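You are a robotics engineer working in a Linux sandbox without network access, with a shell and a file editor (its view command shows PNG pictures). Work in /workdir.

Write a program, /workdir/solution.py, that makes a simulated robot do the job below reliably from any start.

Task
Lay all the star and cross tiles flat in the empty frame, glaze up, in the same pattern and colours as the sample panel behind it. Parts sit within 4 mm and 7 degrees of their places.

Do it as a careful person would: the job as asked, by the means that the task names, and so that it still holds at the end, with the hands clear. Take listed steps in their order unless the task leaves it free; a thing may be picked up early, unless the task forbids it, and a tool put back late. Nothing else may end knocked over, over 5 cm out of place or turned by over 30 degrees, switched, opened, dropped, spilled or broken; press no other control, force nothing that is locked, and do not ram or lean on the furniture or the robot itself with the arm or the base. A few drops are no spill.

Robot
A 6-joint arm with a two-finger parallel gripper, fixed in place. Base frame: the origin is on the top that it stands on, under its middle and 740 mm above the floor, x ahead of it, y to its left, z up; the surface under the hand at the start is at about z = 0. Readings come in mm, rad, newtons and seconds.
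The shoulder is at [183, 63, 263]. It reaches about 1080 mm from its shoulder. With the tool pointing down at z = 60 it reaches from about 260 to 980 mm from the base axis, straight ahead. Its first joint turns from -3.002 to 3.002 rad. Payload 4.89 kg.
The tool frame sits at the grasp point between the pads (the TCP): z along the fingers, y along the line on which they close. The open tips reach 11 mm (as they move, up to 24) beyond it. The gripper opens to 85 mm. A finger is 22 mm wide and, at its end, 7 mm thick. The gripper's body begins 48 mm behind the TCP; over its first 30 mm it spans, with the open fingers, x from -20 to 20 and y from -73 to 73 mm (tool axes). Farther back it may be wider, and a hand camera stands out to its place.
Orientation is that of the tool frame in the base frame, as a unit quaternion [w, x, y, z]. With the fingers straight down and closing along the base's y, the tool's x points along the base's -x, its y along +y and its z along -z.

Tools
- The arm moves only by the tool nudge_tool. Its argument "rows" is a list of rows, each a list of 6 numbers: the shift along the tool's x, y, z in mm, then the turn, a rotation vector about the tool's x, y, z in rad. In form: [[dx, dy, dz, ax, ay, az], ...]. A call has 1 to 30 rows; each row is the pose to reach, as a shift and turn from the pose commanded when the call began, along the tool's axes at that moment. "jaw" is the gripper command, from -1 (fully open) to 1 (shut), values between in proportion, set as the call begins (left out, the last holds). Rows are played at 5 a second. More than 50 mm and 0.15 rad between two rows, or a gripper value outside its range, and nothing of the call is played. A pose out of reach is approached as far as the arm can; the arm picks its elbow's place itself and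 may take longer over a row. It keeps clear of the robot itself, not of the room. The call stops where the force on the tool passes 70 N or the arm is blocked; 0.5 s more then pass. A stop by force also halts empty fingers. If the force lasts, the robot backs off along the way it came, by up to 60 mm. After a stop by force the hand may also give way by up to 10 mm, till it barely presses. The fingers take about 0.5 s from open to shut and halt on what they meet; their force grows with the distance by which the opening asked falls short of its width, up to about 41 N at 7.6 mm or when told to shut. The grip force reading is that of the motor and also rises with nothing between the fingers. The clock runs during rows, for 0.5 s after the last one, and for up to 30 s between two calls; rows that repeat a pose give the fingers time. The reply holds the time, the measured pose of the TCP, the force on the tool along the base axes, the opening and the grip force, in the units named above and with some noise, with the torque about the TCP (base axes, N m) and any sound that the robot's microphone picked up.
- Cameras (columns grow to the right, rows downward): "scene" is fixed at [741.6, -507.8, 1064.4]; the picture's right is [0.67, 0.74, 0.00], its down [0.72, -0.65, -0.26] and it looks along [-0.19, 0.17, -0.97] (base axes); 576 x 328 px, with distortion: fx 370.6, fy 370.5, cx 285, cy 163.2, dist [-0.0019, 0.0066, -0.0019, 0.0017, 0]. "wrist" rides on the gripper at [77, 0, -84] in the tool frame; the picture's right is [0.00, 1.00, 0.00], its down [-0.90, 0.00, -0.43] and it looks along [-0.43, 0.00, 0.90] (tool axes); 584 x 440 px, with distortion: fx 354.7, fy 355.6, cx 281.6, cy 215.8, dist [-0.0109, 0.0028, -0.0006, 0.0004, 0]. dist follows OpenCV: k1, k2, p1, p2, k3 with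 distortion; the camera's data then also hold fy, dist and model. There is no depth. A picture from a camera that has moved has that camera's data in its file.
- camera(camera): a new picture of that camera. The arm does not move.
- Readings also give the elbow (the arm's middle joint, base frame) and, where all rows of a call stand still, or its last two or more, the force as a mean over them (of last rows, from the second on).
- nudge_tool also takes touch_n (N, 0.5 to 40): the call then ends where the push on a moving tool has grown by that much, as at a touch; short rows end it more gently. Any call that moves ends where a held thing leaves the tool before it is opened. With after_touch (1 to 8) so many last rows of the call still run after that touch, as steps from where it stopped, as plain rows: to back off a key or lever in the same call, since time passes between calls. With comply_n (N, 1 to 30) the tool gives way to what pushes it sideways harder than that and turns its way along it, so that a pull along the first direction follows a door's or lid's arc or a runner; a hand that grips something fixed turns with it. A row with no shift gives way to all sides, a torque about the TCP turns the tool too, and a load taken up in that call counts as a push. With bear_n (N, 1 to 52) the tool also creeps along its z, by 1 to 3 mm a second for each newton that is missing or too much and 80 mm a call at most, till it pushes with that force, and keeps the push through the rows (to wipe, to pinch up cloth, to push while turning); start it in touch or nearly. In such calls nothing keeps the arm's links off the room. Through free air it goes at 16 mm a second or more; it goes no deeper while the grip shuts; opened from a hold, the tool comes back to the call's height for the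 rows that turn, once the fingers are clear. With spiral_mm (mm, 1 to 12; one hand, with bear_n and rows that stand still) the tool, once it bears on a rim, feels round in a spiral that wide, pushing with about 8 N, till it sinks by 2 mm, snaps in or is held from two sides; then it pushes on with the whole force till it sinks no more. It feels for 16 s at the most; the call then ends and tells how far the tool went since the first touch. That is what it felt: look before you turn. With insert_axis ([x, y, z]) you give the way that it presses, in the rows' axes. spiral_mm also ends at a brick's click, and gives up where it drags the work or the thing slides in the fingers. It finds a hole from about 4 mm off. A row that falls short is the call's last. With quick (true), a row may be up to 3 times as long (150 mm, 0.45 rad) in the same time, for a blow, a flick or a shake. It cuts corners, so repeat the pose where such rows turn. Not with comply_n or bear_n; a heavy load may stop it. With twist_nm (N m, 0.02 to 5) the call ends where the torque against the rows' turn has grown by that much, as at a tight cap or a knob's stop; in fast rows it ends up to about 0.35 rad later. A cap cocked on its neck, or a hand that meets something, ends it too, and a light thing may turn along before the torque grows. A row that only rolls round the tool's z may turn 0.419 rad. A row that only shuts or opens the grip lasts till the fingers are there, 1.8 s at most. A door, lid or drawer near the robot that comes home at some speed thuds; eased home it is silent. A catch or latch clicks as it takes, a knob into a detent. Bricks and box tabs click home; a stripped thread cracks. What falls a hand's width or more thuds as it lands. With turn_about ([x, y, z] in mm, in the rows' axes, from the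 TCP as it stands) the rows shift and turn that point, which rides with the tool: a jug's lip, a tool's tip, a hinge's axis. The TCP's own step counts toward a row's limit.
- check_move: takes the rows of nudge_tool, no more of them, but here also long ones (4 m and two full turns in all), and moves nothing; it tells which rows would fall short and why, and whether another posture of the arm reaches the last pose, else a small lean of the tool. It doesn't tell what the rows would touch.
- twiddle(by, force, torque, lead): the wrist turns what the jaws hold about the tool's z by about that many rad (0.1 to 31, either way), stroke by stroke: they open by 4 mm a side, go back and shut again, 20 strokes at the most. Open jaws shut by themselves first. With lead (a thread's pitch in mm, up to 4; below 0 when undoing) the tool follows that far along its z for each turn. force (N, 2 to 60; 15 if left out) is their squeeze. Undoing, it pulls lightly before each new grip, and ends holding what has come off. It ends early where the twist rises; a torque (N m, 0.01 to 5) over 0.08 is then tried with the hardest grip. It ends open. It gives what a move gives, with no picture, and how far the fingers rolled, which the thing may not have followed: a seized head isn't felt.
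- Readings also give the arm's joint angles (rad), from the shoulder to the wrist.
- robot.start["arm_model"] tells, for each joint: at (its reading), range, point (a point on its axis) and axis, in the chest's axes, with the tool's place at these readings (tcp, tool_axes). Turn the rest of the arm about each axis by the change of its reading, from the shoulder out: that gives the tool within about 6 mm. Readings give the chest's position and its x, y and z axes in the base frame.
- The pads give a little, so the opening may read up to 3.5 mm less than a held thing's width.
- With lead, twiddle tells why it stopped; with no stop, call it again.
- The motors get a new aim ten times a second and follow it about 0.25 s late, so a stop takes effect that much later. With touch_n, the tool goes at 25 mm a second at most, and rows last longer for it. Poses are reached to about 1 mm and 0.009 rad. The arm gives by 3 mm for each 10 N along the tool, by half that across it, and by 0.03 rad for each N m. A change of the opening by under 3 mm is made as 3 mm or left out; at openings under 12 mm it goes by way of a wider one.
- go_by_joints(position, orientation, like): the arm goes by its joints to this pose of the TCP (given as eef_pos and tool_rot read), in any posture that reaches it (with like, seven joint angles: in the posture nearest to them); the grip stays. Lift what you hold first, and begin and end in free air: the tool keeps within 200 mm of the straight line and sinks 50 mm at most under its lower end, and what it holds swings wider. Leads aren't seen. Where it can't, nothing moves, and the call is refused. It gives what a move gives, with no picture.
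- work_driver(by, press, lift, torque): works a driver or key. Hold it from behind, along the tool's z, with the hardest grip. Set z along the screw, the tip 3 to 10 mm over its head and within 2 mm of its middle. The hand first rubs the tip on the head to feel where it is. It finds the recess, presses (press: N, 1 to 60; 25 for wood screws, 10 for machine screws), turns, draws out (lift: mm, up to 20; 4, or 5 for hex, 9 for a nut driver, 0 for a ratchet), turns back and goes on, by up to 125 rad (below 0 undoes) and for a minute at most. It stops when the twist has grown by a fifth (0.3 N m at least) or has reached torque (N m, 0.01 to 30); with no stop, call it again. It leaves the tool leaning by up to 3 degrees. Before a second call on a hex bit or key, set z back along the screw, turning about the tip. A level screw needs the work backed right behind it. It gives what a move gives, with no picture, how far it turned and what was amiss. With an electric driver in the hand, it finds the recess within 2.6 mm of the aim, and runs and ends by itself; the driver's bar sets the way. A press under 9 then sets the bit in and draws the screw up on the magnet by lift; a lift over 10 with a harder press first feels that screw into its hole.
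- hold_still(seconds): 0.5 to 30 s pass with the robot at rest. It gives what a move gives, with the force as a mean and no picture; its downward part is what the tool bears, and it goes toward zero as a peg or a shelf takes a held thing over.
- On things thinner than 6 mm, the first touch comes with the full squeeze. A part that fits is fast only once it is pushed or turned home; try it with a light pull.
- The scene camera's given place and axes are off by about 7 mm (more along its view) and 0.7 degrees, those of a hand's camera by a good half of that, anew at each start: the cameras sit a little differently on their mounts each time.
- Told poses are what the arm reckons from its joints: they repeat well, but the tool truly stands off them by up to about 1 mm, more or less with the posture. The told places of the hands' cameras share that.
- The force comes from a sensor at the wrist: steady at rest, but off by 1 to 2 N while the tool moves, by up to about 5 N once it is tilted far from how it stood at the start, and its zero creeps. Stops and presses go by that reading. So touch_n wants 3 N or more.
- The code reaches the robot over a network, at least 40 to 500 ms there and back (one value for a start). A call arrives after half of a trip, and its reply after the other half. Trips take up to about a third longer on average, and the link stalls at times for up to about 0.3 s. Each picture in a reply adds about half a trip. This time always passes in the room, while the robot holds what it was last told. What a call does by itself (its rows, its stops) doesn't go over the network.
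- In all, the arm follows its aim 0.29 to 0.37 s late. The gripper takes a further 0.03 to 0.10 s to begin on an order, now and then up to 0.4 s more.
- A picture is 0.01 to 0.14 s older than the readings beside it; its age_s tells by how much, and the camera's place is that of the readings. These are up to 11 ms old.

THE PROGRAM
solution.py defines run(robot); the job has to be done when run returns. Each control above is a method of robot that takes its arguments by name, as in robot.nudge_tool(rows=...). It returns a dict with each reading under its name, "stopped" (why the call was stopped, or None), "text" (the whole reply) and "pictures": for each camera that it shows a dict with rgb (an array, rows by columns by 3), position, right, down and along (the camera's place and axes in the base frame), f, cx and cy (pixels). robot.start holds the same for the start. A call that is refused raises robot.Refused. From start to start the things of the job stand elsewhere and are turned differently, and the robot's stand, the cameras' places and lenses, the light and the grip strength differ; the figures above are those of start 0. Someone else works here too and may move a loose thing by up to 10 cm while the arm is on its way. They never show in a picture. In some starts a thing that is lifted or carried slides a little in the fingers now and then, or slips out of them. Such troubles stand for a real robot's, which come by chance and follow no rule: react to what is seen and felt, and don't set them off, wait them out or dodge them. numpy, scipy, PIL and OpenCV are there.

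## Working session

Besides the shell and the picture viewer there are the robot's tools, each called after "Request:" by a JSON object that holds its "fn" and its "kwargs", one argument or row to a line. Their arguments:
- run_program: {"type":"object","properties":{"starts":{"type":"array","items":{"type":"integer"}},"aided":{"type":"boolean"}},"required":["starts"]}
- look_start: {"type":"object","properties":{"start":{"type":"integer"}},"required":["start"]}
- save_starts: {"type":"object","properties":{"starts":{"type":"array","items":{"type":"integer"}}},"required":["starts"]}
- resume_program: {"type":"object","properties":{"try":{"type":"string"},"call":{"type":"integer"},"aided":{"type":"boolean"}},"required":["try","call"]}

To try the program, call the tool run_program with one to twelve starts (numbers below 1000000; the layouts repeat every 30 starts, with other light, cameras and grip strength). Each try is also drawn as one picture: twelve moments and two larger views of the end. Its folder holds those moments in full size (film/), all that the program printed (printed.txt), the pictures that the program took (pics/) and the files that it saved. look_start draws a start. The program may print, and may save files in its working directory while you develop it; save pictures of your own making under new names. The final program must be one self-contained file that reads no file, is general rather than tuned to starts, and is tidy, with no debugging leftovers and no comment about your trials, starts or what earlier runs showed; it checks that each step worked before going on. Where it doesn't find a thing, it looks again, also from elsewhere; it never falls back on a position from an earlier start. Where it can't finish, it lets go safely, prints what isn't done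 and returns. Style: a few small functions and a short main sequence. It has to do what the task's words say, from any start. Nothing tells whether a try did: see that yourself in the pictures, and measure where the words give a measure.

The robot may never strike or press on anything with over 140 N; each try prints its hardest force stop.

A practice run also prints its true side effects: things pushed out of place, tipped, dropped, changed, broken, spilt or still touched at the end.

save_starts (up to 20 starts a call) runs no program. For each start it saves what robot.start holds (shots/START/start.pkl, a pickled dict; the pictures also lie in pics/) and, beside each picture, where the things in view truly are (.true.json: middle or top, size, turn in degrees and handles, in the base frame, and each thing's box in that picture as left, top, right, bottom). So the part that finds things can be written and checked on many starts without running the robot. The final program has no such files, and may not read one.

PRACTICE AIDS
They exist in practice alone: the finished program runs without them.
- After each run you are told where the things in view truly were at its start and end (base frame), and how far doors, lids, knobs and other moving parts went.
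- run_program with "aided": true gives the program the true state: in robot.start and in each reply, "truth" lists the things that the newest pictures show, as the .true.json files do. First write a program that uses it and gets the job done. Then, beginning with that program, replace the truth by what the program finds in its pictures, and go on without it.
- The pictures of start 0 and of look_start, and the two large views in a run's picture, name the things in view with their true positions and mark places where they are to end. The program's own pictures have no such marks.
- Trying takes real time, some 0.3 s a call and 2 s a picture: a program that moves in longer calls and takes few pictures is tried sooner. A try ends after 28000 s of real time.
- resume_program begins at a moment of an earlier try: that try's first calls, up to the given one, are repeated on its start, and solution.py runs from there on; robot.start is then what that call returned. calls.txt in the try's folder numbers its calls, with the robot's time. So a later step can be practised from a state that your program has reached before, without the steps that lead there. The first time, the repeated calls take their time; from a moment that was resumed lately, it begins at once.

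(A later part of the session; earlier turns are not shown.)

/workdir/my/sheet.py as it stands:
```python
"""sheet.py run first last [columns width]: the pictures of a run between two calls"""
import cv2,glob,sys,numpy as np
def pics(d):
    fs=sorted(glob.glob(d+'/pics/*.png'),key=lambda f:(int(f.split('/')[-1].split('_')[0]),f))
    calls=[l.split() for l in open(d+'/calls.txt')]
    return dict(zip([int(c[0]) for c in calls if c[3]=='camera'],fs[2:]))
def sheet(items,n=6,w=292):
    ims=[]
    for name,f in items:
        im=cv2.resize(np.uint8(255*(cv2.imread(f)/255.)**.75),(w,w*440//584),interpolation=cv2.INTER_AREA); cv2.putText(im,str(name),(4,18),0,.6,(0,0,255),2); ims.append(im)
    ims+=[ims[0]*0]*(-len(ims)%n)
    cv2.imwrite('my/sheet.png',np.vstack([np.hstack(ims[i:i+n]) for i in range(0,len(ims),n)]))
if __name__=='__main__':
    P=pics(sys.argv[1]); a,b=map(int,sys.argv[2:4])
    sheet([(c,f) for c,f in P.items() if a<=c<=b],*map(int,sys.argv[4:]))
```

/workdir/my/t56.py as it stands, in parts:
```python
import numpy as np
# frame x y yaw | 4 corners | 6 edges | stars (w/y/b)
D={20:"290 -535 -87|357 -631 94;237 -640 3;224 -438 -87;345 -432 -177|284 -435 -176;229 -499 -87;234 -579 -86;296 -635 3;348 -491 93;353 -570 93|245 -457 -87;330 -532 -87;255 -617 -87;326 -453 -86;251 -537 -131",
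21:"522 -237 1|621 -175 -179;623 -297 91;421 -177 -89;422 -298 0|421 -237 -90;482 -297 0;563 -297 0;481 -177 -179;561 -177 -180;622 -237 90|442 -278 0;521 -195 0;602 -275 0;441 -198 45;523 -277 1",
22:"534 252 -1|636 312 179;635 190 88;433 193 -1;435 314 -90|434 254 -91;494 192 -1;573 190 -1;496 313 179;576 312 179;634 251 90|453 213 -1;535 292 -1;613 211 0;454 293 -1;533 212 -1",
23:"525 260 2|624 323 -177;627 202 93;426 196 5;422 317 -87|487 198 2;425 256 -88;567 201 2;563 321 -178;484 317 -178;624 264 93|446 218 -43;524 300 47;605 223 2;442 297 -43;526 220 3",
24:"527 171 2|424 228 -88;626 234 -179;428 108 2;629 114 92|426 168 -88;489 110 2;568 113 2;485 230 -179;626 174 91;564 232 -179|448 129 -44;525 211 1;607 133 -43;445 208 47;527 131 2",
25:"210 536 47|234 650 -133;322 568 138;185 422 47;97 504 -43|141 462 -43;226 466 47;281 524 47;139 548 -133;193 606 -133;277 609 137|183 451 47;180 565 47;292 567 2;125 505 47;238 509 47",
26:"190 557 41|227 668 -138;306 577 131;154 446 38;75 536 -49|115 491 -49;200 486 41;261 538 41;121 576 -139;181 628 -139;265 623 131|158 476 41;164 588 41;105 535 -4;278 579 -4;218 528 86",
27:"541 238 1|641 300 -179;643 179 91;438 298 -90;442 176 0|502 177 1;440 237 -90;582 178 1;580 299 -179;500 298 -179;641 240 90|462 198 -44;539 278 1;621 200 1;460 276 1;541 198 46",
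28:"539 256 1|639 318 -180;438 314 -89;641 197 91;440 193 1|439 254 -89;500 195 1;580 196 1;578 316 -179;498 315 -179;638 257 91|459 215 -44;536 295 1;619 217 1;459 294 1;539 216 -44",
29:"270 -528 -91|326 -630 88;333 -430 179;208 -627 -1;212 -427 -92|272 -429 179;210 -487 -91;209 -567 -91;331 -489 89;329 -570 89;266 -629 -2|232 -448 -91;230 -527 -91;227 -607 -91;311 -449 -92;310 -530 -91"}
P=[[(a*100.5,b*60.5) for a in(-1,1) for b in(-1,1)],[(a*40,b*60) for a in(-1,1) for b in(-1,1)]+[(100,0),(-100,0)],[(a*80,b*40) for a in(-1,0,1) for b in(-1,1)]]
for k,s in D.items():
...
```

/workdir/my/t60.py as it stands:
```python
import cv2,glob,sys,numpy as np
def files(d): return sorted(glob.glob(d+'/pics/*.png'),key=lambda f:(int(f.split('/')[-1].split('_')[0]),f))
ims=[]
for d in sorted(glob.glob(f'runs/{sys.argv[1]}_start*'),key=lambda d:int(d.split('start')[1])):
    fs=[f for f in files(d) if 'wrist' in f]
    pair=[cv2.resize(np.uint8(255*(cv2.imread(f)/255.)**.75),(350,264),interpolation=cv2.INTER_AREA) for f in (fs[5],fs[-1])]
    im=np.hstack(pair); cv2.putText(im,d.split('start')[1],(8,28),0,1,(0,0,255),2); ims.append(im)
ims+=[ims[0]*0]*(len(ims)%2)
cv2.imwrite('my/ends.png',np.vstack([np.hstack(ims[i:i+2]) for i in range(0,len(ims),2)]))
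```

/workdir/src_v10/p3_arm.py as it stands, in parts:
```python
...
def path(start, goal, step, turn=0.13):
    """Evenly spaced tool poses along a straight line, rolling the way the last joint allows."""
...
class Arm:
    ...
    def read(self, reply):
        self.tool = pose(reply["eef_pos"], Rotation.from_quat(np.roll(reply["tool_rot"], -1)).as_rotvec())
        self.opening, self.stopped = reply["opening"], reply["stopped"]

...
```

Request:
{"fn": "run_program", "kwargs": {
  "starts": [50,80,81,82,83,84,85,86,87,88,89]
}}

```text
start 50: the program ran to its end; ended at 644 s after 385 calls; force stops 0; side effects: none; picture: runs/037_start50/film.png
truly, at the start (base frame, mm): tile frame middle [290.0, -535.0, 13.0], turned -87.0 degrees; corner tile middle [432.0, -418.0, 7.0], turned -85.0 degrees; corner tile middle [461.0, -498.0, 7.0], turned -77.0 degrees; corner tile middle [444.0, -567.0, 7.0], turned 26.0 degrees; corner tile middle [451.0, -642.0, 7.0], turned -78.0 degrees; edge tile middle [287.0, -754.0, 7.0], turned -94.0 degrees; edge tile middle [373.0, -761.0, 7.0], turned -102.0 degrees; edge tile middle [455.0, -742.0, 7.0], turned -75.0 degrees; edge tile middle [294.0, -903.0, 7.0], turned -96.0 degrees; edge tile middle [378.0, -860.0, 7.0], turned -115.0 degrees; edge tile middle [471.0, -837.0, 7.0], turned -87.0 degrees; white star tile middle [309.0, -179.0, 7.0], turned -83.0 degrees; yellow star tile middle [165.0, -314.0, 7.0], turned -91.0 degrees; blue star tile middle [420.0, -315.0, 7.0], turned -73.0 degrees; blue star tile middle [177.0, -209.0, 7.0], turned -95.0 degrees; yellow star tile middle [505.0, -204.0, 7.0], turned -76.0 degrees
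truly, at the end (base frame, mm): tile frame middle [290.0, -535.0, 13.0], turned -87.0 degrees; corner tile middle [356.0, -632.0, 23.0], turned 94.0 degrees; corner tile middle [236.0, -640.0, 23.0], turned 3.0 degrees; corner tile middle [223.0, -438.0, 23.0], turned -86.0 degrees; corner tile middle [344.0, -431.0, 23.0], turned -176.0 degrees; edge tile middle [283.0, -436.0, 23.0], turned -176.0 degrees; edge tile middle [228.0, -499.0, 23.0], turned -87.0 degrees; edge tile middle [233.0, -579.0, 23.0], turned -85.0 degrees; edge tile middle [296.0, -635.0, 23.0], turned 2.0 degrees; edge tile middle [346.0, -491.0, 23.0], turned 94.0 degrees; edge tile middle [352.0, -570.0, 23.0], turned 93.0 degrees; white star tile middle [245.0, -457.0, 23.0], turned -87.0 degrees; yellow star tile middle [331.0, -532.0, 23.0], turned -86.0 degrees; blue star tile middle [255.0, -617.0, 23.0], turned -86.0 degrees; blue star tile middle [324.0, -452.0, 23.0], turned -87.0 degrees; yellow star tile middle [249.0, -538.0, 23.0], turned -132.0 degrees
All tiles lie in the frame as in the sample.

start 80: the program ran to its end; ended at 691 s after 359 calls; force stops 0; side effects: none; picture: runs/037_start80/film.png
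truly, at the start (base frame, mm): tile frame middle [290.0, -535.0, 13.0], turned -87.0 degrees; corner tile middle [432.0, -418.0, 7.0], turned -85.0 degrees; corner tile middle [461.0, -498.0, 7.0], turned -77.0 degrees; corner tile middle [444.0, -567.0, 7.0], turned 26.0 degrees; corner tile middle [451.0, -642.0, 7.0], turned -78.0 degrees; edge tile middle [287.0, -754.0, 7.0], turned -94.0 degrees; edge tile middle [373.0, -761.0, 7.0], turned -102.0 degrees; edge tile middle [455.0, -742.0, 7.0], turned -75.0 degrees; edge tile middle [294.0, -903.0, 7.0], turned -96.0 degrees; edge tile middle [378.0, -860.0, 7.0], turned -115.0 degrees; edge tile middle [471.0, -837.0, 7.0], turned -87.0 degrees; white star tile middle [309.0, -179.0, 7.0], turned -83.0 degrees; yellow star tile middle [165.0, -314.0, 7.0], turned -91.0 degrees; blue star tile middle [420.0, -315.0, 7.0], turned -73.0 degrees; blue star tile middle [177.0, -209.0, 7.0], turned -95.0 degrees; yellow star tile middle [505.0, -204.0, 7.0], turned -76.0 degrees
truly, at the end (base frame, mm): tile frame middle [290.0, -535.0, 13.0], turned -87.0 degrees; corner tile middle [357.0, -633.0, 23.0], turned 93.0 degrees; corner tile middle [237.0, -639.0, 23.0], turned 5.0 degrees; corner tile middle [224.0, -439.0, 23.0], turned -87.0 degrees; corner tile middle [346.0, -431.0, 23.0], turned -176.0 degrees; edge tile middle [285.0, -435.0, 23.0], turned -177.0 degrees; edge tile middle [228.0, -498.0, 23.0], turned -87.0 degrees; edge tile middle [233.0, -579.0, 23.0], turned -87.0 degrees; edge tile middle [297.0, -633.0, 23.0], turned 3.0 degrees; edge tile middle [348.0, -492.0, 23.0], turned 94.0 degrees; edge tile middle [353.0, -572.0, 23.0], turned 93.0 degrees; white star tile middle [248.0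, -458.0, 23.0], turned -87.0 degrees; yellow star tile middle [332.0, -533.0, 23.0], turned -86.0 degrees; blue star tile middle [256.0, -617.0, 23.0], turned -87.0 degrees; blue star tile middle [327.0, -453.0, 23.0], turned -87.0 degrees; yellow star tile middle [252.0, -538.0, 23.0], turned -132.0 degrees
All tiles lie in the frame as in the sample.

start 81: the program ran to its end; ended at 738 s after 391 calls; force stops 0; side effects: none; picture: runs/037_start81/film.png
truly, at the start (base frame, mm): tile frame middle [522.0, -237.0, 13.0], turned 1.0 degrees; corner tile middle [416.0, -53.0, 7.0], turned 125.0 degrees; corner tile middle [494.0, -91.0, 7.0], turned -106.0 degrees; corner tile middle [581.0, -61.0, 7.0], turned 176.0 degrees; corner tile middle [647.0, -78.0, 7.0], turned -7.0 degrees; edge tile middle [734.0, -197.0, 7.0], turned 27.0 degrees; edge tile middle [754.0, -116.0, 7.0], turned 9.0 degrees; edge tile middle [747.0, -47.0, 7.0], turned 11.0 degrees; edge tile middle [864.0, -283.0, 7.0], turned -13.0 degrees; edge tile middle [864.0, -186.0, 7.0], turned 14.0 degrees; edge tile middle [796.0, 51.0, 7.0], turned 7.0 degrees; white star tile middle [192.0, -190.0, 7.0], turned 7.0 degrees; yellow star tile middle [335.0, -414.0, 7.0], turned -23.0 degrees; blue star tile middle [315.0, -80.0, 7.0], turned 17.0 degrees; blue star tile middle [221.0, -366.0, 7.0], turned 8.0 degrees; yellow star tile middle [198.0, -43.0, 7.0], turned 17.0 degrees
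truly, at the end (base frame, mm): tile frame middle [522.0, -237.0, 13.0], turned 1.0 degrees; corner tile middle [622.0, -174.0, 23.0], turned -179.0 degrees; corner tile middle [622.0, -298.0, 23.0], turned 92.0 degrees; corner tile middle [422.0, -177.0, 23.0], turned -91.0 degrees; corner tile middle [423.0, -299.0, 23.0], turned 1.0 degrees; edge tile middle [422.0, -238.0, 23.0], turned -89.0 degrees; edge tile middle [483.0, -297.0, 23.0], turned 0.0 degrees; edge tile middle [563.0, -297.0, 23.0], turned 0.0 degrees; edge tile middle [481.0, -179.0, 23.0], turned -179.0 degrees; edge tile middle [561.0, -177.0, 23.0], turned -180.0 degrees; edge tile middle [622.0, -236.0, 23.0], turned 91.0 degrees; white star tile middle [441.0, -277.0, 23.0], turned 1.0 degrees; yellow star tile middle [521.0, -198.0, 23.0], turned 1.0 degrees; blue star tile middle [602.0, -276.0, 23.0], turned 46.0 degrees; blue star tile middle [441.0, -199.0, 23.0], turned 46.0 degrees; yellow star tile middle [522.0, -278.0, 23.0], turned 0.0 degrees
All tiles lie in the frame as in the sample.

start 82: the program ran to its end; ended at 940 s after 448 calls; force stops 0; side effects: none; picture: runs/037_start82/film.png
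truly, at the start (base frame, mm): tile frame middle [534.0, 252.0, 13.0], turned -1.0 degrees; corner tile middle [416.0, 430.0, 7.0], turned -18.0 degrees; corner tile middle [490.0, 407.0, 7.0], turned -157.0 degrees; corner tile middle [563.0, 470.0, 7.0], turned -10.0 degrees; corner tile middle [645.0, 423.0, 7.0], turned 112.0 degrees; edge tile middle [744.0, 314.0, 7.0], turned 15.0 degrees; edge tile middle [742.0, 392.0, 7.0], turned -2.0 degrees; edge tile middle [740.0, 478.0, 7.0], turned -26.0 degrees; edge tile middle [873.0, 241.0, 7.0], turned 38.0 degrees; edge tile middle [900.0, 327.0, 7.0], turned -7.0 degrees; edge tile middle [868.0, 468.0, 7.0], turned -34.0 degrees; white star tile middle [205.0, 310.0, 7.0], turned 8.0 degrees; yellow star tile middle [327.0, 152.0, 7.0], turned -3.0 degrees; blue star tile middle [319.0, 438.0, 7.0], turned 16.0 degrees; blue star tile middle [230.0, 128.0, 7.0], turned -3.0 degrees; yellow star tile middle [198.0, 434.0, 7.0], turned 46.0 degrees
truly, at the end (base frame, mm): tile frame middle [534.0, 252.0, 13.0], turned -1.0 degrees; corner tile middle [635.0, 312.0, 23.0], turned 179.0 degrees; corner tile middle [633.0, 191.0, 23.0], turned 87.0 degrees; corner tile middle [433.0, 195.0, 23.0], turned -1.0 degrees; corner tile middle [434.0, 313.0, 23.0], turned -93.0 degrees; edge tile middle [434.0, 254.0, 23.0], turned -91.0 degrees; edge tile middle [493.0, 194.0, 23.0], turned -1.0 degrees; edge tile middle [633.0, 251.0, 23.0], turned 89.0 degrees; edge tile middle [495.0, 313.0, 23.0], turned 180.0 degrees; edge tile middle [574.0, 192.0, 23.0], turned -1.0 degrees; edge tile middle [575.0, 312.0, 23.0], turned 179.0 degrees; white star tile middle [455.0, 214.0, 23.0], turned -2.0 degrees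; yellow star tile middle [535.0, 291.0, 23.0], turned -1.0 degrees; blue star tile middle [614.0, 212.0, 23.0], turned -1.0 degrees; blue star tile middle [455.0, 293.0, 23.0], turned 0.0 degrees; yellow star tile middle [535.0, 213.0, 23.0], turned -1.0 degrees
All tiles lie in the frame as in the sample.

start 83: the program ran to its end; ended at 655 s after 332 calls; force stops 0; side effects: none; picture: runs/037_start83/film.png
truly, at the start (base frame, mm): tile frame middle [525.0, 260.0, 13.0], turned 2.0 degrees; corner tile middle [344.0, 354.0, 7.0], turned 10.0 degrees; corner tile middle [499.0, 435.0, 7.0], turned 32.0 degrees; corner tile middle [564.0, 400.0, 7.0], turned 2.0 degrees; corner tile middle [617.0, 464.0, 7.0], turned 23.0 degrees; edge tile middle [756.0, 290.0, 7.0], turned 2.0 degrees; edge tile middle [733.0, 360.0, 7.0], turned 5.0 degrees; edge tile middle [753.0, 436.0, 7.0], turned -3.0 degrees; edge tile middle [856.0, 295.0, 7.0], turned 11.0 degrees; edge tile middle [838.0, 359.0, 7.0], turned -5.0 degrees; edge tile middle [807.0, 571.0, 7.0], turned 6.0 degrees; white star tile middle [176.0, 309.0, 7.0], turned -6.0 degrees; yellow star tile middle [337.0, 93.0, 7.0], turned 3.0 degrees; blue star tile middle [317.0, 444.0, 7.0], turned 21.0 degrees; blue star tile middle [218.0, 134.0, 7.0], turned -27.0 degrees; yellow star tile middle [187.0, 421.0, 7.0], turned 31.0 degrees
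truly, at the end (base frame, mm): tile frame middle [525.0, 260.0, 13.0], turned 2.0 degrees; corner tile middle [623.0, 323.0, 23.0], turned -178.0 degrees; corner tile middle [627.0, 204.0, 23.0], turned 92.0 degrees; corner tile middle [427.0, 196.0, 23.0], turned 2.0 degrees; corner tile middle [423.0, 317.0, 23.0], turned -88.0 degrees; edge tile middle [487.0, 199.0, 23.0], turned 2.0 degrees; edge tile middle [425.0, 257.0, 23.0], turned -88.0 degrees; edge tile middle [567.0, 202.0, 23.0], turned 2.0 degrees; edge tile middle [563.0, 321.0, 23.0], turned -178.0 degrees; edge tile middle [484.0, 318.0, 23.0], turned -178.0 degrees; edge tile middle [624.0, 265.0, 23.0], turned 92.0 degrees; white star tile middle [446.0, 219.0, 23.0], turned -42.0 degrees; yellow star tile middle [525.0, 300.0, 23.0], turned 47.0 degrees; blue star tile middle [607.0, 222.0, 23.0], turned 2.0 degrees; blue star tile middle [443.0, 299.0, 23.0], turned 2.0 degrees; yellow star tile middle [527.0, 220.0, 23.0], turned 2.0 degrees
All tiles lie in the frame as in the sample.

start 84: the program ran to its end; ended at 759 s after 350 calls; force stops 0; side effects: none; picture: runs/037_start84/film.png
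truly, at the start (base frame, mm): tile frame middle [527.0, 171.0, 13.0], turned 2.0 degrees; corner tile middle [410.0, 374.0, 7.0], turned -13.0 degrees; corner tile middle [474.0, 410.0, 7.0], turned -2.0 degrees; corner tile middle [519.0, 320.0, 7.0], turned 115.0 degrees; corner tile middle [599.0, 365.0, 7.0], turned 121.0 degrees; edge tile middle [733.0, 246.0, 7.0], turned -7.0 degrees; edge tile middle [759.0, 337.0, 7.0], turned 8.0 degrees; edge tile middle [746.0, 422.0, 7.0], turned -3.0 degrees; edge tile middle [857.0, 269.0, 7.0], turned 3.0 degrees; edge tile middle [906.0, 331.0, 7.0], turned -10.0 degrees; edge tile middle [843.0, 405.0, 7.0], turned -11.0 degrees; yellow star tile middle [323.0, 117.0, 7.0], turned -9.0 degrees; blue star tile middle [324.0, 400.0, 7.0], turned 1.0 degrees; blue star tile middle [216.0, 94.0, 7.0], turned -2.0 degrees; white star tile middle [317.0, 293.0, 7.0], turned 5.0 degrees; cross tile middle [742.0, 135.0, 7.0], turned 25.0 degrees
truly, at the end (base frame, mm): tile frame middle [527.0, 171.0, 13.0], turned 2.0 degrees; corner tile middle [424.0, 228.0, 23.0], turned -89.0 degrees; corner tile middle [626.0, 234.0, 23.0], turned -178.0 degrees; corner tile middle [428.0, 108.0, 23.0], turned 2.0 degrees; corner tile middle [630.0, 113.0, 23.0], turned 92.0 degrees; edge tile middle [426.0, 169.0, 23.0], turned -88.0 degrees; edge tile middle [488.0, 110.0, 23.0], turned 1.0 degrees; edge tile middle [568.0, 112.0, 23.0], turned 2.0 degrees; edge tile middle [485.0, 230.0, 23.0], turned -178.0 degrees; edge tile middle [628.0, 174.0, 23.0], turned 92.0 degrees; edge tile middle [566.0, 232.0, 23.0], turned -179.0 degrees; white star tile middle [447.0, 129.0, 23.0], turned -44.0 degrees; yellow star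 tile middle [525.0, 210.0, 23.0], turned 1.0 degrees; blue star tile middle [607.0, 133.0, 23.0], turned -44.0 degrees; blue star tile middle [445.0, 208.0, 23.0], turned 46.0 degrees; yellow star tile middle [527.0, 131.0, 23.0], turned 1.0 degrees
All tiles lie in the frame as in the sample.

start 85: the program ran to its end; ended at 575 s after 349 calls; force stops 0; side effects: none; picture: runs/037_start85/film.png
truly, at the start (base frame, mm): tile frame middle [210.0, 536.0, 13.0], turned 47.0 degrees; corner tile middle [-22.0, 625.0, 7.0], turned -58.0 degrees; corner tile middle [33.0, 652.0, 7.0], turned 41.0 degrees; corner tile middle [122.0, 679.0, 7.0], turned -21.0 degrees; corner tile middle [157.0, 743.0, 7.0], turned 55.0 degrees; edge tile middle [291.0, 744.0, 7.0], turned 49.0 degrees; edge tile middle [257.0, 798.0, 7.0], turned 49.0 degrees; edge tile middle [206.0, 855.0, 7.0], turned 42.0 degrees; edge tile middle [390.0, 813.0, 7.0], turned 47.0 degrees; edge tile middle [345.0, 856.0, 7.0], turned 46.0 degrees; edge tile middle [291.0, 918.0, 7.0], turned 39.0 degrees; white star tile middle [-71.0, 360.0, 7.0], turned 57.0 degrees; yellow star tile middle [91.0, 352.0, 7.0], turned 31.0 degrees; blue star tile middle [-73.0, 536.0, 7.0], turned 31.0 degrees; blue star tile middle [-9.0, 261.0, 7.0], turned 44.0 degrees; yellow star tile middle [-202.0, 444.0, 7.0], turned 87.0 degrees
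truly, at the end (base frame, mm): tile frame middle [210.0, 536.0, 13.0], turned 47.0 degrees; corner tile middle [233.0, 650.0, 23.0], turned -133.0 degrees; corner tile middle [323.0, 568.0, 23.0], turned 137.0 degrees; corner tile middle [186.0, 422.0, 23.0], turned 47.0 degrees; corner tile middle [97.0, 504.0, 23.0], turned -43.0 degrees; edge tile middle [142.0, 463.0, 23.0], turned -43.0 degrees; edge tile middle [227.0, 466.0, 23.0], turned 46.0 degrees; edge tile middle [281.0, 524.0, 23.0], turned 47.0 degrees; edge tile middle [139.0, 548.0, 23.0], turned -133.0 degrees; edge tile middle [194.0, 606.0, 23.0], turned -133.0 degrees; edge tile middle [278.0, 609.0, 23.0], turned 137.0 degrees; white star tile middle [184.0, 449.0, 23.0], turned 2.0 degrees; yellow star tile middle [180.0, 565.0, 23.0], turned 47.0 degrees; blue star tile middle [295.0, 567.0, 23.0], turned 3.0 degrees; blue star tile middle [126.0, 505.0, 23.0], turned 47.0 degrees; yellow star tile middle [241.0, 508.0, 23.0], turned 47.0 degrees
All tiles lie in the frame as in the sample.

start 86: the program ran to its end; ended at 939 s after 516 calls; force stops 0; side effects: none; picture: runs/037_start86/film.png
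truly, at the start (base frame, mm): tile frame middle [190.0, 557.0, 13.0], turned 41.0 degrees; corner tile middle [-14.0, 608.0, 7.0], turned 30.0 degrees; corner tile middle [43.0, 644.0, 7.0], turned 45.0 degrees; corner tile middle [105.0, 704.0, 7.0], turned 18.0 degrees; corner tile middle [137.0, 786.0, 7.0], turned 51.0 degrees; edge tile middle [333.0, 711.0, 7.0], turned 68.0 degrees; edge tile middle [274.0, 779.0, 7.0], turned 35.0 degrees; edge tile middle [198.0, 833.0, 7.0], turned 44.0 degrees; edge tile middle [395.0, 816.0, 7.0], turned 77.0 degrees; edge tile middle [324.0, 874.0, 7.0], turned 52.0 degrees; edge tile middle [293.0, 949.0, 7.0], turned 26.0 degrees; white star tile middle [-92.0, 349.0, 7.0], turned 63.0 degrees; yellow star tile middle [90.0, 363.0, 7.0], turned 42.0 degrees; blue star tile middle [-68.0, 519.0, 7.0], turned 47.0 degrees; yellow star tile middle [-220.0, 475.0, 7.0], turned 155.0 degrees; white star tile middle [-4.0, 420.0, 7.0], turned 37.0 degrees
truly, at the end (base frame, mm): tile frame middle [190.0, 557.0, 13.0], turned 41.0 degrees; corner tile middle [226.0, 668.0, 23.0], turned -139.0 degrees; corner tile middle [305.0, 577.0, 23.0], turned 131.0 degrees; corner tile middle [153.0, 444.0, 23.0], turned 42.0 degrees; corner tile middle [75.0, 537.0, 23.0], turned -50.0 degrees; edge tile middle [115.0, 492.0, 23.0], turned -49.0 degrees; edge tile middle [198.0, 485.0, 23.0], turned 41.0 degrees; edge tile middle [258.0, 538.0, 23.0], turned 41.0 degrees; edge tile middle [121.0, 576.0, 23.0], turned -139.0 degrees; edge tile middle [181.0, 628.0, 23.0], turned -139.0 degrees; edge tile middle [265.0, 622.0, 23.0], turned 131.0 degrees; white star tile middle [157.0, 474.0, 23.0], turned 42.0 degrees;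 yellow star tile middle [164.0, 586.0, 23.0], turned 41.0 degrees; blue star tile middle [277.0, 579.0, 23.0], turned -5.0 degrees; blue star tile middle [103.0, 536.0, 23.0], turned 40.0 degrees; yellow star tile middle [215.0, 527.0, 23.0], turned 86.0 degrees
All tiles lie in the frame as in the sample.

start 87: the program ran to its end; ended at 592 s after 343 calls; force stops 0; side effects: none; picture: runs/037_start87/film.png
truly, at the start (base frame, mm): tile frame middle [541.0, 238.0, 13.0], turned 1.0 degrees; corner tile middle [437.0, 446.0, 7.0], turned 1.0 degrees; corner tile middle [507.0, 395.0, 7.0], turned -10.0 degrees; corner tile middle [495.0, 468.0, 7.0], turned -14.0 degrees; corner tile middle [621.0, 428.0, 7.0], turned 25.0 degrees; edge tile middle [758.0, 305.0, 7.0], turned 3.0 degrees; edge tile middle [723.0, 377.0, 7.0], turned -2.0 degrees; edge tile middle [722.0, 483.0, 7.0], turned 28.0 degrees; edge tile middle [892.0, 286.0, 7.0], turned -26.0 degrees; edge tile middle [817.0, 377.0, 7.0], turned -4.0 degrees; edge tile middle [879.0, 478.0, 7.0], turned -20.0 degrees; white star tile middle [214.0, 308.0, 7.0], turned -1.0 degrees; yellow star tile middle [323.0, 95.0, 7.0], turned -21.0 degrees; blue star tile middle [310.0, 462.0, 7.0], turned 23.0 degrees; blue star tile middle [183.0, 136.0, 7.0], turned -37.0 degrees; yellow star tile middle [173.0, 444.0, 7.0], turned 99.0 degrees
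truly, at the end (base frame, mm): tile frame middle [541.0, 238.0, 13.0], turned 1.0 degrees; corner tile middle [641.0, 300.0, 23.0], turned -179.0 degrees; corner tile middle [641.0, 180.0, 23.0], turned 90.0 degrees; corner tile middle [439.0, 298.0, 23.0], turned -90.0 degrees; corner tile middle [440.0, 177.0, 23.0], turned 1.0 degrees; edge tile middle [501.0, 179.0, 23.0], turned 1.0 degrees; edge tile middle [441.0, 237.0, 23.0], turned -89.0 degrees; edge tile middle [582.0, 179.0, 23.0], turned 1.0 degrees; edge tile middle [580.0, 298.0, 23.0], turned -179.0 degrees; edge tile middle [500.0, 297.0, 23.0], turned -179.0 degrees; edge tile middle [641.0, 240.0, 23.0], turned 92.0 degrees; white star tile middle [461.0, 198.0, 23.0], turned -44.0 degrees; yellow star tile middle [541.0, 277.0, 23.0], turned 1.0 degrees; blue star tile middle [621.0, 201.0, 23.0], turned 1.0 degrees; blue star tile middle [459.0, 277.0, 23.0], turned 1.0 degrees; yellow star tile middle [541.0, 199.0, 23.0], turned 46.0 degrees
All tiles lie in the frame as in the sample.

start 88: the program ran to its end; ended at 602 s after 346 calls; force stops 0; side effects: none; picture: runs/037_start88/film.png
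truly, at the start (base frame, mm): tile frame middle [539.0, 256.0, 13.0], turned 1.0 degrees; corner tile middle [415.0, 428.0, 7.0], turned 9.0 degrees; corner tile middle [477.0, 467.0, 7.0], turned 8.0 degrees; corner tile middle [510.0, 405.0, 7.0], turned 97.0 degrees; corner tile middle [602.0, 399.0, 7.0], turned 165.0 degrees; edge tile middle [751.0, 300.0, 7.0], turned -126.0 degrees; edge tile middle [739.0, 385.0, 7.0], turned -8.0 degrees; edge tile middle [730.0, 457.0, 7.0], turned -4.0 degrees; edge tile middle [878.0, 259.0, 7.0], turned 0.0 degrees; edge tile middle [857.0, 343.0, 7.0], turned -2.0 degrees; edge tile middle [755.0, 539.0, 7.0], turned 21.0 degrees; white star tile middle [187.0, 307.0, 7.0], turned 9.0 degrees; yellow star tile middle [331.0, 132.0, 7.0], turned -17.0 degrees; blue star tile middle [321.0, 429.0, 7.0], turned 29.0 degrees; blue star tile middle [195.0, 122.0, 7.0], turned -43.0 degrees; yellow star tile middle [202.0, 448.0, 7.0], turned 25.0 degrees
truly, at the end (base frame, mm): tile frame middle [539.0, 256.0, 13.0], turned 1.0 degrees; corner tile middle [638.0, 317.0, 23.0], turned -180.0 degrees; corner tile middle [437.0, 315.0, 23.0], turned -90.0 degrees; corner tile middle [639.0, 197.0, 23.0], turned 91.0 degrees; corner tile middle [440.0, 194.0, 23.0], turned 0.0 degrees; edge tile middle [440.0, 254.0, 23.0], turned -89.0 degrees; edge tile middle [500.0, 195.0, 23.0], turned 0.0 degrees; edge tile middle [579.0, 196.0, 23.0], turned 1.0 degrees; edge tile middle [578.0, 316.0, 23.0], turned -179.0 degrees; edge tile middle [498.0, 315.0, 23.0], turned -179.0 degrees; edge tile middle [638.0, 257.0, 23.0], turned 92.0 degrees; white star tile middle [460.0, 215.0, 23.0], turned -45.0 degrees; yellow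 star tile middle [538.0, 297.0, 23.0], turned 1.0 degrees; blue star tile middle [618.0, 217.0, 23.0], turned 1.0 degrees; blue star tile middle [459.0, 295.0, 23.0], turned 1.0 degrees; yellow star tile middle [538.0, 216.0, 23.0], turned 1.0 degrees
All tiles lie in the frame as in the sample.

start 89: the program ran to its end; ended at 704 s after 381 calls; force stops 0; side effects: none; picture: runs/037_start89/film.png
truly, at the start (base frame, mm): tile frame middle [270.0, -528.0, 13.0], turned -91.0 degrees; corner tile middle [418.0, -414.0, 7.0], turned -91.0 degrees; corner tile middle [459.0, -496.0, 7.0], turned -169.0 degrees; corner tile middle [450.0, -579.0, 7.0], turned -113.0 degrees; corner tile middle [410.0, -648.0, 7.0], turned -79.0 degrees; edge tile middle [287.0, -760.0, 7.0], turned -100.0 degrees; edge tile middle [389.0, -743.0, 7.0], turned -89.0 degrees; edge tile middle [472.0, -741.0, 7.0], turned -109.0 degrees; edge tile middle [182.0, -784.0, 7.0], turned 33.0 degrees; edge tile middle [333.0, -904.0, 7.0], turned -99.0 degrees; edge tile middle [516.0, -842.0, 7.0], turned -93.0 degrees; white star tile middle [310.0, -193.0, 7.0], turned -86.0 degrees; yellow star tile middle [196.0, -308.0, 7.0], turned -99.0 degrees; blue star tile middle [446.0, -326.0, 7.0], turned -53.0 degrees; blue star tile middle [189.0, -160.0, 7.0], turned -125.0 degrees; yellow star tile middle [443.0, -189.0, 7.0], turned -56.0 degrees
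truly, at the end (base frame, mm): tile frame middle [270.0, -528.0, 13.0], turned -91.0 degrees; corner tile middle [328.0, -630.0, 23.0], turned 88.0 degrees; corner tile middle [335.0, -429.0, 23.0], turned 179.0 degrees; corner tile middle [208.0, -627.0, 23.0], turned -2.0 degrees; corner tile middle [212.0, -426.0, 23.0], turned -92.0 degrees; edge tile middle [273.0, -427.0, 23.0], turned 178.0 degrees; edge tile middle [211.0, -486.0, 23.0], turned -92.0 degrees; edge tile middle [210.0, -566.0, 23.0], turned -92.0 degrees; edge tile middle [332.0, -490.0, 23.0], turned 88.0 degrees; edge tile middle [269.0, -628.0, 23.0], turned -2.0 degrees; edge tile middle [331.0, -570.0, 23.0], turned 88.0 degrees; white star tile middle [234.0, -447.0, 23.0], turned -91.0 degrees; yellow star tile middle [231.0, -526.0, 23.0], turned -91.0 degrees; blue star tile middle [230.0, -606.0, 23.0], turned -91.0 degrees; blue star tile middle [313.0, -449.0, 23.0], turned -92.0 degrees; yellow star tile middle [311.0, -529.0, 23.0], turned -92.0 degrees
All tiles lie in the frame as in the sample.
```

```bash
cd /workdir && python3 - <<'E'
src=open('my/t56.py').read()
head='''import numpy as np
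D={50:"290 -535 -87|356 -632 94;236 -640 3;223 -438 -86;344 -431 -176|283 -436 -176;228 -499 -87;233 -579 -85;296 -635 2;346 -491 94;352 -570 93|245 -457 -87;331 -532 -86;255 -617 -86;324 -452 -87;249 -538 -132",
80:"290 -535 -87|357 -633 93;237 -639 5;224 -439 -87;346 -431 -176|285 -435 -177;228 -498 -87;233 -579 -87;297 -633 3;348 -492 94;353 -572 93|248 -458 -87;332 -533 -86;256 -617 -87;327 -453 -87;252 -538 -132",
81:"522 -237 1|622 -174 -179;622 -298 92;422 -177 -91;423 -299 1|422 -238 -89;483 -297 0;563 -297 0;481 -179 -179;561 -177 -180;622 -236 91|441 -277 1;521 -198 1;602 -276 46;441 -199 46;522 -278 0",
82:"534 252 -1|635 312 179;633 191 87;433 195 -1;434 313 -93|434 254 -91;493 194 -1;633 251 89;495 313 180;574 192 -1;575 312 179|455 214 -2;535 291 -1;614 212 -1;455 293 0;535 213 -1",
83:"525 260 2|623 323 -178;627 204 92;427 196 2;423 317 -88|487 199 2;425 257 -88;567 202 2;563 321 -178;484 318 -178;624 265 92|446 219 -42;525 300 47;607 222 2;443 299 2;527 220 2",
84:"527 171 2|424 228 -89;626 234 -178;428 108 2;630 113 92|426 169 -88;488 110 1;568 112 2;485 230 -178;628 174 92;566 232 -179|447 129 -44;525 210 1;607 133 -44;445 208 46;527 131 1",
85:"210 536 47|233 650 -133;323 568 137;186 422 47;97 504 -43|142 463 -43;227 466 46;281 524 47;139 548 -133;194 606 -133;278 609 137|184 449 2;180 565 47;295 567 3;126 505 47;241 508 47",
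86:"190 557 41|226 668 -139;305 577 131;153 444 42;75 537 -50|115 492 -49;198 485 41;258 538 41;121 576 -139;181 628 -139;265 622 131|157 474 42;164 586 41;277 579 -5;103 536 40;215 527 86",
87:"541 238 1|641 300 -179;641 180 90;439 298 -90;440 177 1|501 179 1;441 237 -89;582 179 1;580 298 -179;500 297 -179;641 240 92|461 198 -44;541 277 1;621 201 1;459 277 1;541 199 46",
88:"539 256 1|638 317 -180;437 315 -90;639 197 91;440 194 0|440 254 -89;500 195 0;579 196 1;578 316 -179;498 315 -179;638 257 92|460 215 -45;538 297 1;618 217 1;459 295 1;538 216 1",
89:"270 -528 -91|328 -630 88;335 -429 179;208 -627 -2;212 -426 -92|273 -427 178;211 -486 -92;210 -566 -92;332 -490 88;269 -628 -2;331 -570 88|234 -447 -91;231 -526 -91;230 -606 -91;313 -449 -92;311 -529 -92"}
'''
open('my/t65.py','w').write(head+src[src.index('P=[['):])
E
python3 my/t65.py; python3 my/t60.py 037
cat > my/seq.sh <<'E'
for d in runs/$1_start*; do echo "== $d"; awk '{c=substr($4,1,2); if(c=="nu")printf "."; else if(c=="ca")printf "c"; else if(c=="ch")printf " k"; else printf "[H%s]",$1} END{print ""}' $d/calls.txt; done
E
bash my/seq.sh 037
```

```text
50 places 15 worst mm 2.0 worst deg 2.0
80 places 15 worst mm 2.6 worst deg 2.0
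81 places 15 worst mm 2.7 worst deg 2.0
82 places 15 worst mm 2.0 worst deg 2.0
83 places 15 worst mm 1.9 worst deg 1.0
84 places 15 worst mm 1.8 worst deg 1.0
85 places 15 worst mm 1.9 worst deg 1.0
86 places 15 worst mm 1.6 worst deg 1.0
87 places 15 worst mm 2.0 worst deg 1.0
88 places 15 worst mm 1.7 worst deg 1.0
89 places 15 worst mm 2.8 worst deg 1.0
== runs/037_start50
..c.c.c.c..c.c.c.c.c.c.c k....c.....c.c.c.c k....c........c.c k....c.....c.c k....c......c..c k......c.....c.c.c.c k....c.......c..c k....c......c.c k....c.....c.c k....c.....c.c k....c........c.c k........c k.....c.....c.c k........c k.....c......c.c k....c.....c.c k.......c k....c.....c.c k....c.....c.c k.......c k....c.....c.c k....c......c.c k.......c k....c.......c.c k....c.......c.c k.....c......c.c.c
== runs/037_start80
..c.c.c..c.c.c.c.c.c.c k....c.....c.c k....c.....c.c k....c.....c.c k......c.....c..c k....c......c.c k....c......c.c k....c.....c.c k....c.....c.c k.......c k.....c.....c.c k........c k.....c.....c.c k....c.......c.c k.......c k....c.....c.c.c.c k....c......c.c k....c.........c.c k.......c k....c.......c.c k....c.....c.c k........c k......c.....c.c k....c.....c.c k....c.....c.c.c
== runs/037_start81
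.c.c.c.c..c.c.c.c.c.c.c k.....c.....c..c k....c......c.c k.....c........c.c.c.c k....c.....c.c k.....c.....c.c k.....c.......c.c k....c......c.c..c k....c.......c.c k....c......c.c k.....c......c.c k.....c......c.c.c..c k.....c......c..c k.....c.....c.c k....c......c.c k....[H261].c.c.c.c.c. k....c........c.c k........c k....c......c.c k....c.....c.c k.......c k.....c........c.c k.....[H362].c.c k.......c k....c.....c.c.c
== runs/037_start82
.c.c.c.c.c.c.c.c.c.c.c k....c.....c.c k....c.....c.c k....c.....c.c k.....c.....c.c k.....c.....c.c k....c.....c.c k....c.....c.c.c k.....c.c.c k....c...[H145]..c.c.c.c k....c.......c.c k.....c.....c.c.c k....c.....c.c k.......c k.....c......c.c k.........c k....c......c.c.c.c k....c.....c.c.c.c k....c.....c.c.c.c k.......c k.....c.........c.c k....c......c.c k....c.....c.c k.....c.....c.c k.......c k....c......c.c k....[H394].c.c.c.c k.....c.....c.c k....[H423].c.c.c.c k....c......c.c.c
== runs/037_start83
.c.c.c.c.c.c.c.c.c..c.c k....c.....c.c k....c......c.c.c.c k....c.....c.c k....c.....c.c k.....c.....c..c k....c.....c.c k....c.......c.c k....c.....c.c k....c......c.c k.....c.....c..c k......c........c.c k....c......c..c k.........c k....c.....c.c k....c.....c.c k....c......c.c k....c.....c.c k.......c k....c.....c.c k....c......c.c k....c.....c.c.c
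== runs/037_start84
.c.c.c.c.c.c.c.c.c.c.c k....c.....c.c k....c.....c.c k....c.......c.c k....c.........c.c k.....c.....c.c.c.c k....c........c.c k....c......c..c k....c.......c.c k....c......c.c k.....c.....c.c k....c.....c.c k....c.....c..c k.....c.....c.c k........c k....c.....c.c k....c.....c.c k....c.....c.c k....c......c.c k.......c k....c.....c.c k....c........c.c k....c......c.c.c
== runs/037_start85
.c.c.c.c.c.c.c.c.c.c.c k....c.....c.c k....c.....c.c.c.c k....c.....c.c k....c.....c.c k....c......c.c k....c.....c.c k....c.......c..c k.....c........c.c k....c.....c.c k.....c.........c..c k.....c.......c..c k........c k....c......c.c k....c......[H236]..c.c k....c.......c.c k....c.....c.c k....c......c.c k....c.......c.c k.......c k....c.........c.c k....c.........c.c.c
== runs/037_start86
..c.c.c.c.c.c.c.c.c.c.c k....c......c.c k....c........c.c.c.c k.....c.....c.c k....c.....c.c k......c.....c.c k....c......c.c k....c.....c.c k.....c.....c.c k....c......c.c.c k......c......c..c k.......c k.....c.....c.c k....c.....c.c k....[H227].c.c k....[H237].c.c.c.. k.........c.c. k.....c.c k.....c.....c.c k....c......c..c.c k....c.......c.c k....c.....c.c k....c.....c.c k.......c k.....[H361].c.c.c.c.c.c.c.c.c.c.c.c.c.c.c.c.c.cc.c.c.c.c.c.c.c.c.c.c.c.c.c.c.c.c.c.c.c.c.c.c.c.c.c.c.c.c. k....[H461].c.c.c.c.c. k....c......[H485]..c.........c.c k....c.....c.c.c
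== runs/037_start87
..c.c.c.c..c.c.c.c.c.c.c k....c......c.c k....c.....c.c k....c......c.c k....c.....c.c k....c......c.c k.....c.....c.c.c.c k....c.....c..c.c k....c......c.c k....c.....c.c k.....c.....c..c.c k....c.....c.c.c k.....c........c.c k........c k....c.....c.c k....c.....c.c k.......c k....c.....c.c k....c......c.c k....c.....c.c k.......c k....c.....c.c k....c.....c.c.c
== runs/037_start88
.c.c.c.c.c.c.c.c.c.c.c k....c.....c.c k.....c.....c.c k....c......c.c k....c...[H76]..c.c k.....c.....c..c k....c.....c.c k....c......c.c k....c.........c.c k.....c.....c.c k....c.......c.c..c k.....c........c.c.. k....c......c..c k....c.....c.c.c.c k.....c......c.c k....c......c.c k....c.....c.c k....c......c.c k....c.....c.c k.......c k....c......c.c k....c.....c.c.c
== runs/037_start89
.c.c.c.c..c.c.c.c.c.c k....c......c.c k.....c.........c.c k.....c......c.c k....c.......c..c k....c.....c.c k....c......c.c. k.......c k....c......c..c k....c......c.c k....c......c.c k....c.......c.c k.....c.c.c k........c k.....c......c.c k.......c k....c.....c.c k....c........c.c k........c k.....c.....c.c k.....c......c.c k....c.....c..c k.......c k....c.....c.c k....[H351].c.c.c.c.c.c k.....c......c.c.c
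```

View /workdir/my/ends.png

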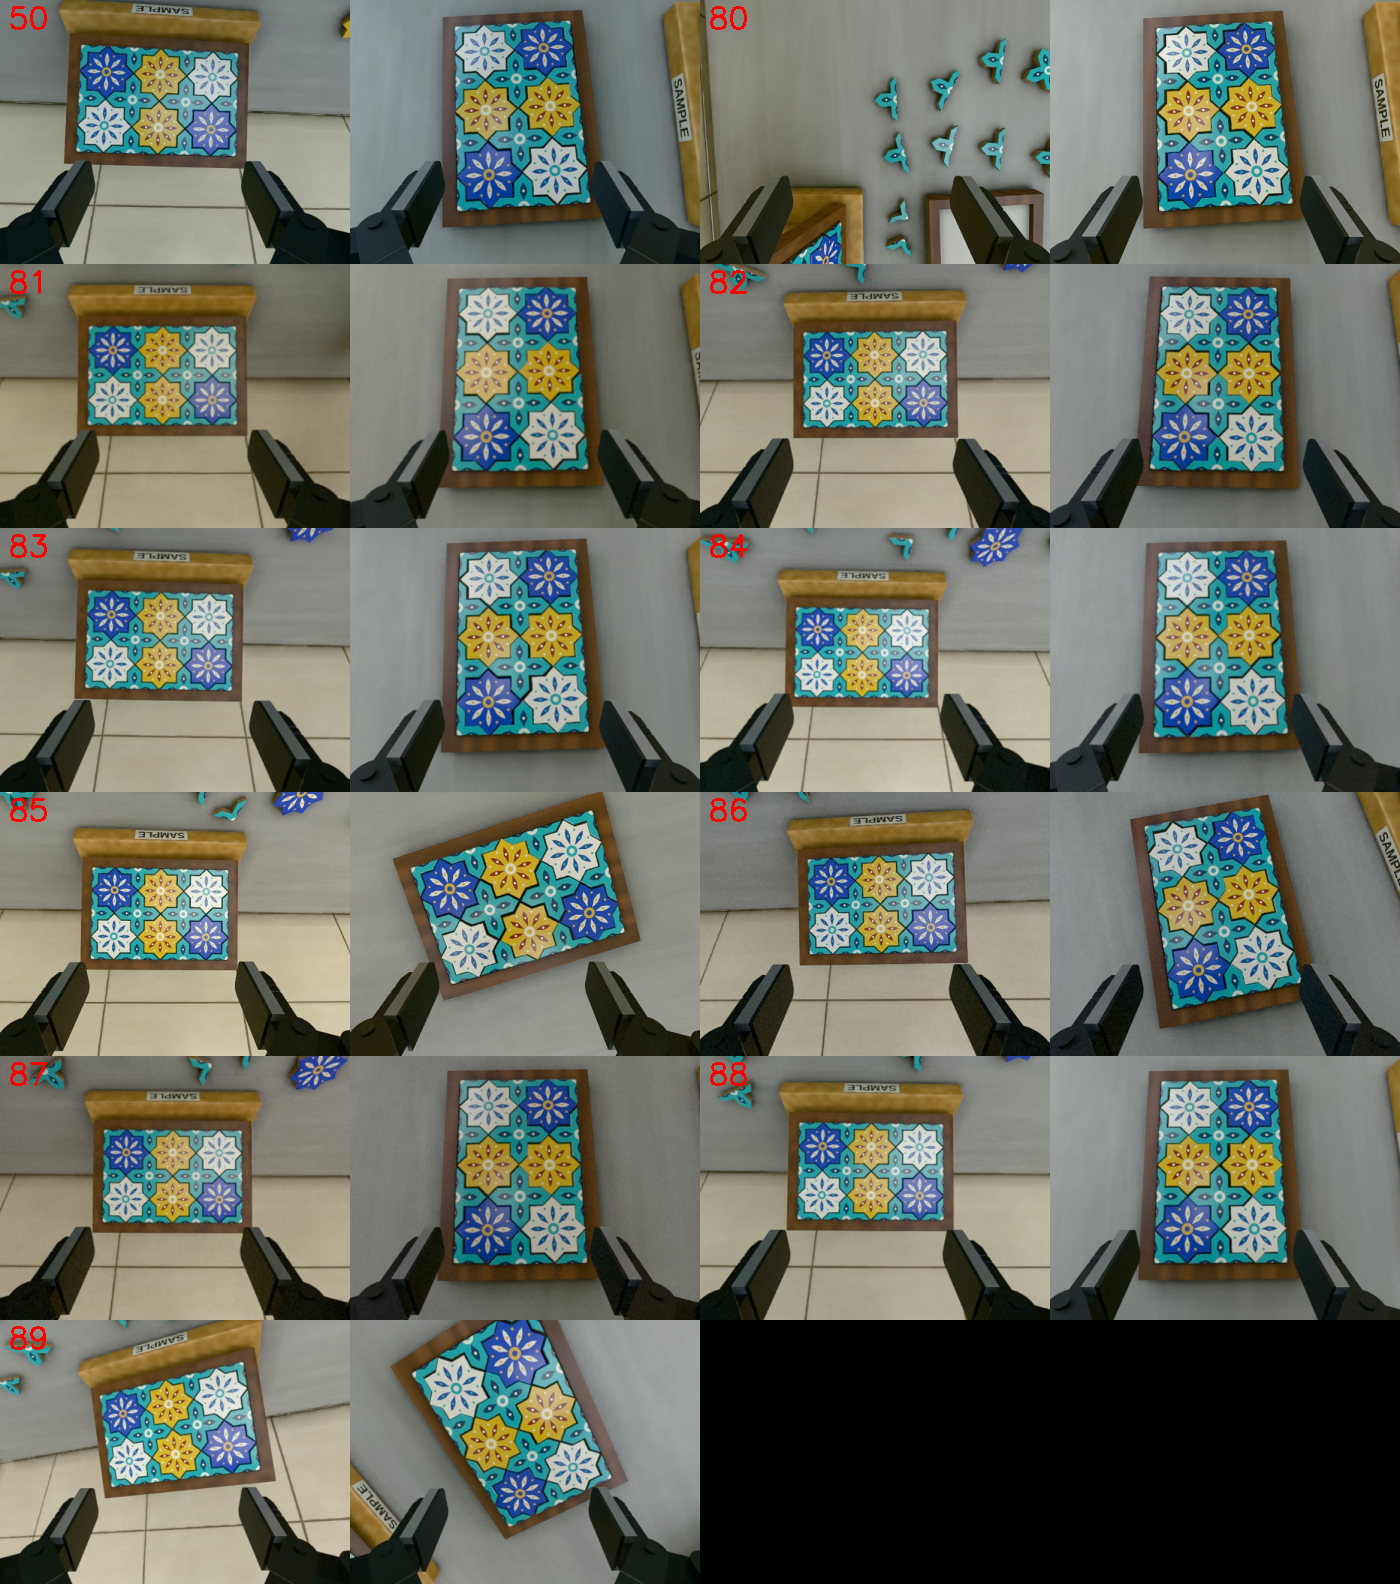

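```bash
cd /workdir && cat > my/t66.py <<'E'
import sys; sys.path.insert(0,'my')
from sheet import *
items=[]
for s,h in ((81,261),(81,362),(82,145),(82,394),(82,423),(85,236),(88,76),(89,351)):
    P=pics(f'runs/037_start{s}'); cs=sorted(P); k=next(i for i,c in enumerate(cs) if c>h)
    items+=[(f'{s}:{c}',P[c]) for c in cs[k-1:k+2]]
sheet(items,6,270)
E
python3 my/t66.py; cp my/sheet.png my/sheet_a.png
python3 - <<'E'
import sys; sys.path.insert(0,'/workdir/my')
import os; os.chdir('/workdir')
from sheet import *
P=pics('runs/037_start86'); cs=sorted(P)
sel=[c for c in cs if 218<c<285]+[c for c in cs if 340<c<376]+[c for c in cs if 396<c<404]+[c for c in cs if 448<c<500]
print(len(sel),sel); sheet([(c,P[c]) for c in sel],7,250)
E
```

```text
39 [219, 221, 229, 231, 239, 241, 243, 256, 258, 266, 268, 275, 281, 283, 343, 345, 354, 363, 365, 367, 369, 371, 373, 375, 397, 398, 400, 402, 450, 452, 454, 463, 465, 467, 469, 471, 478, 488, 498]
```

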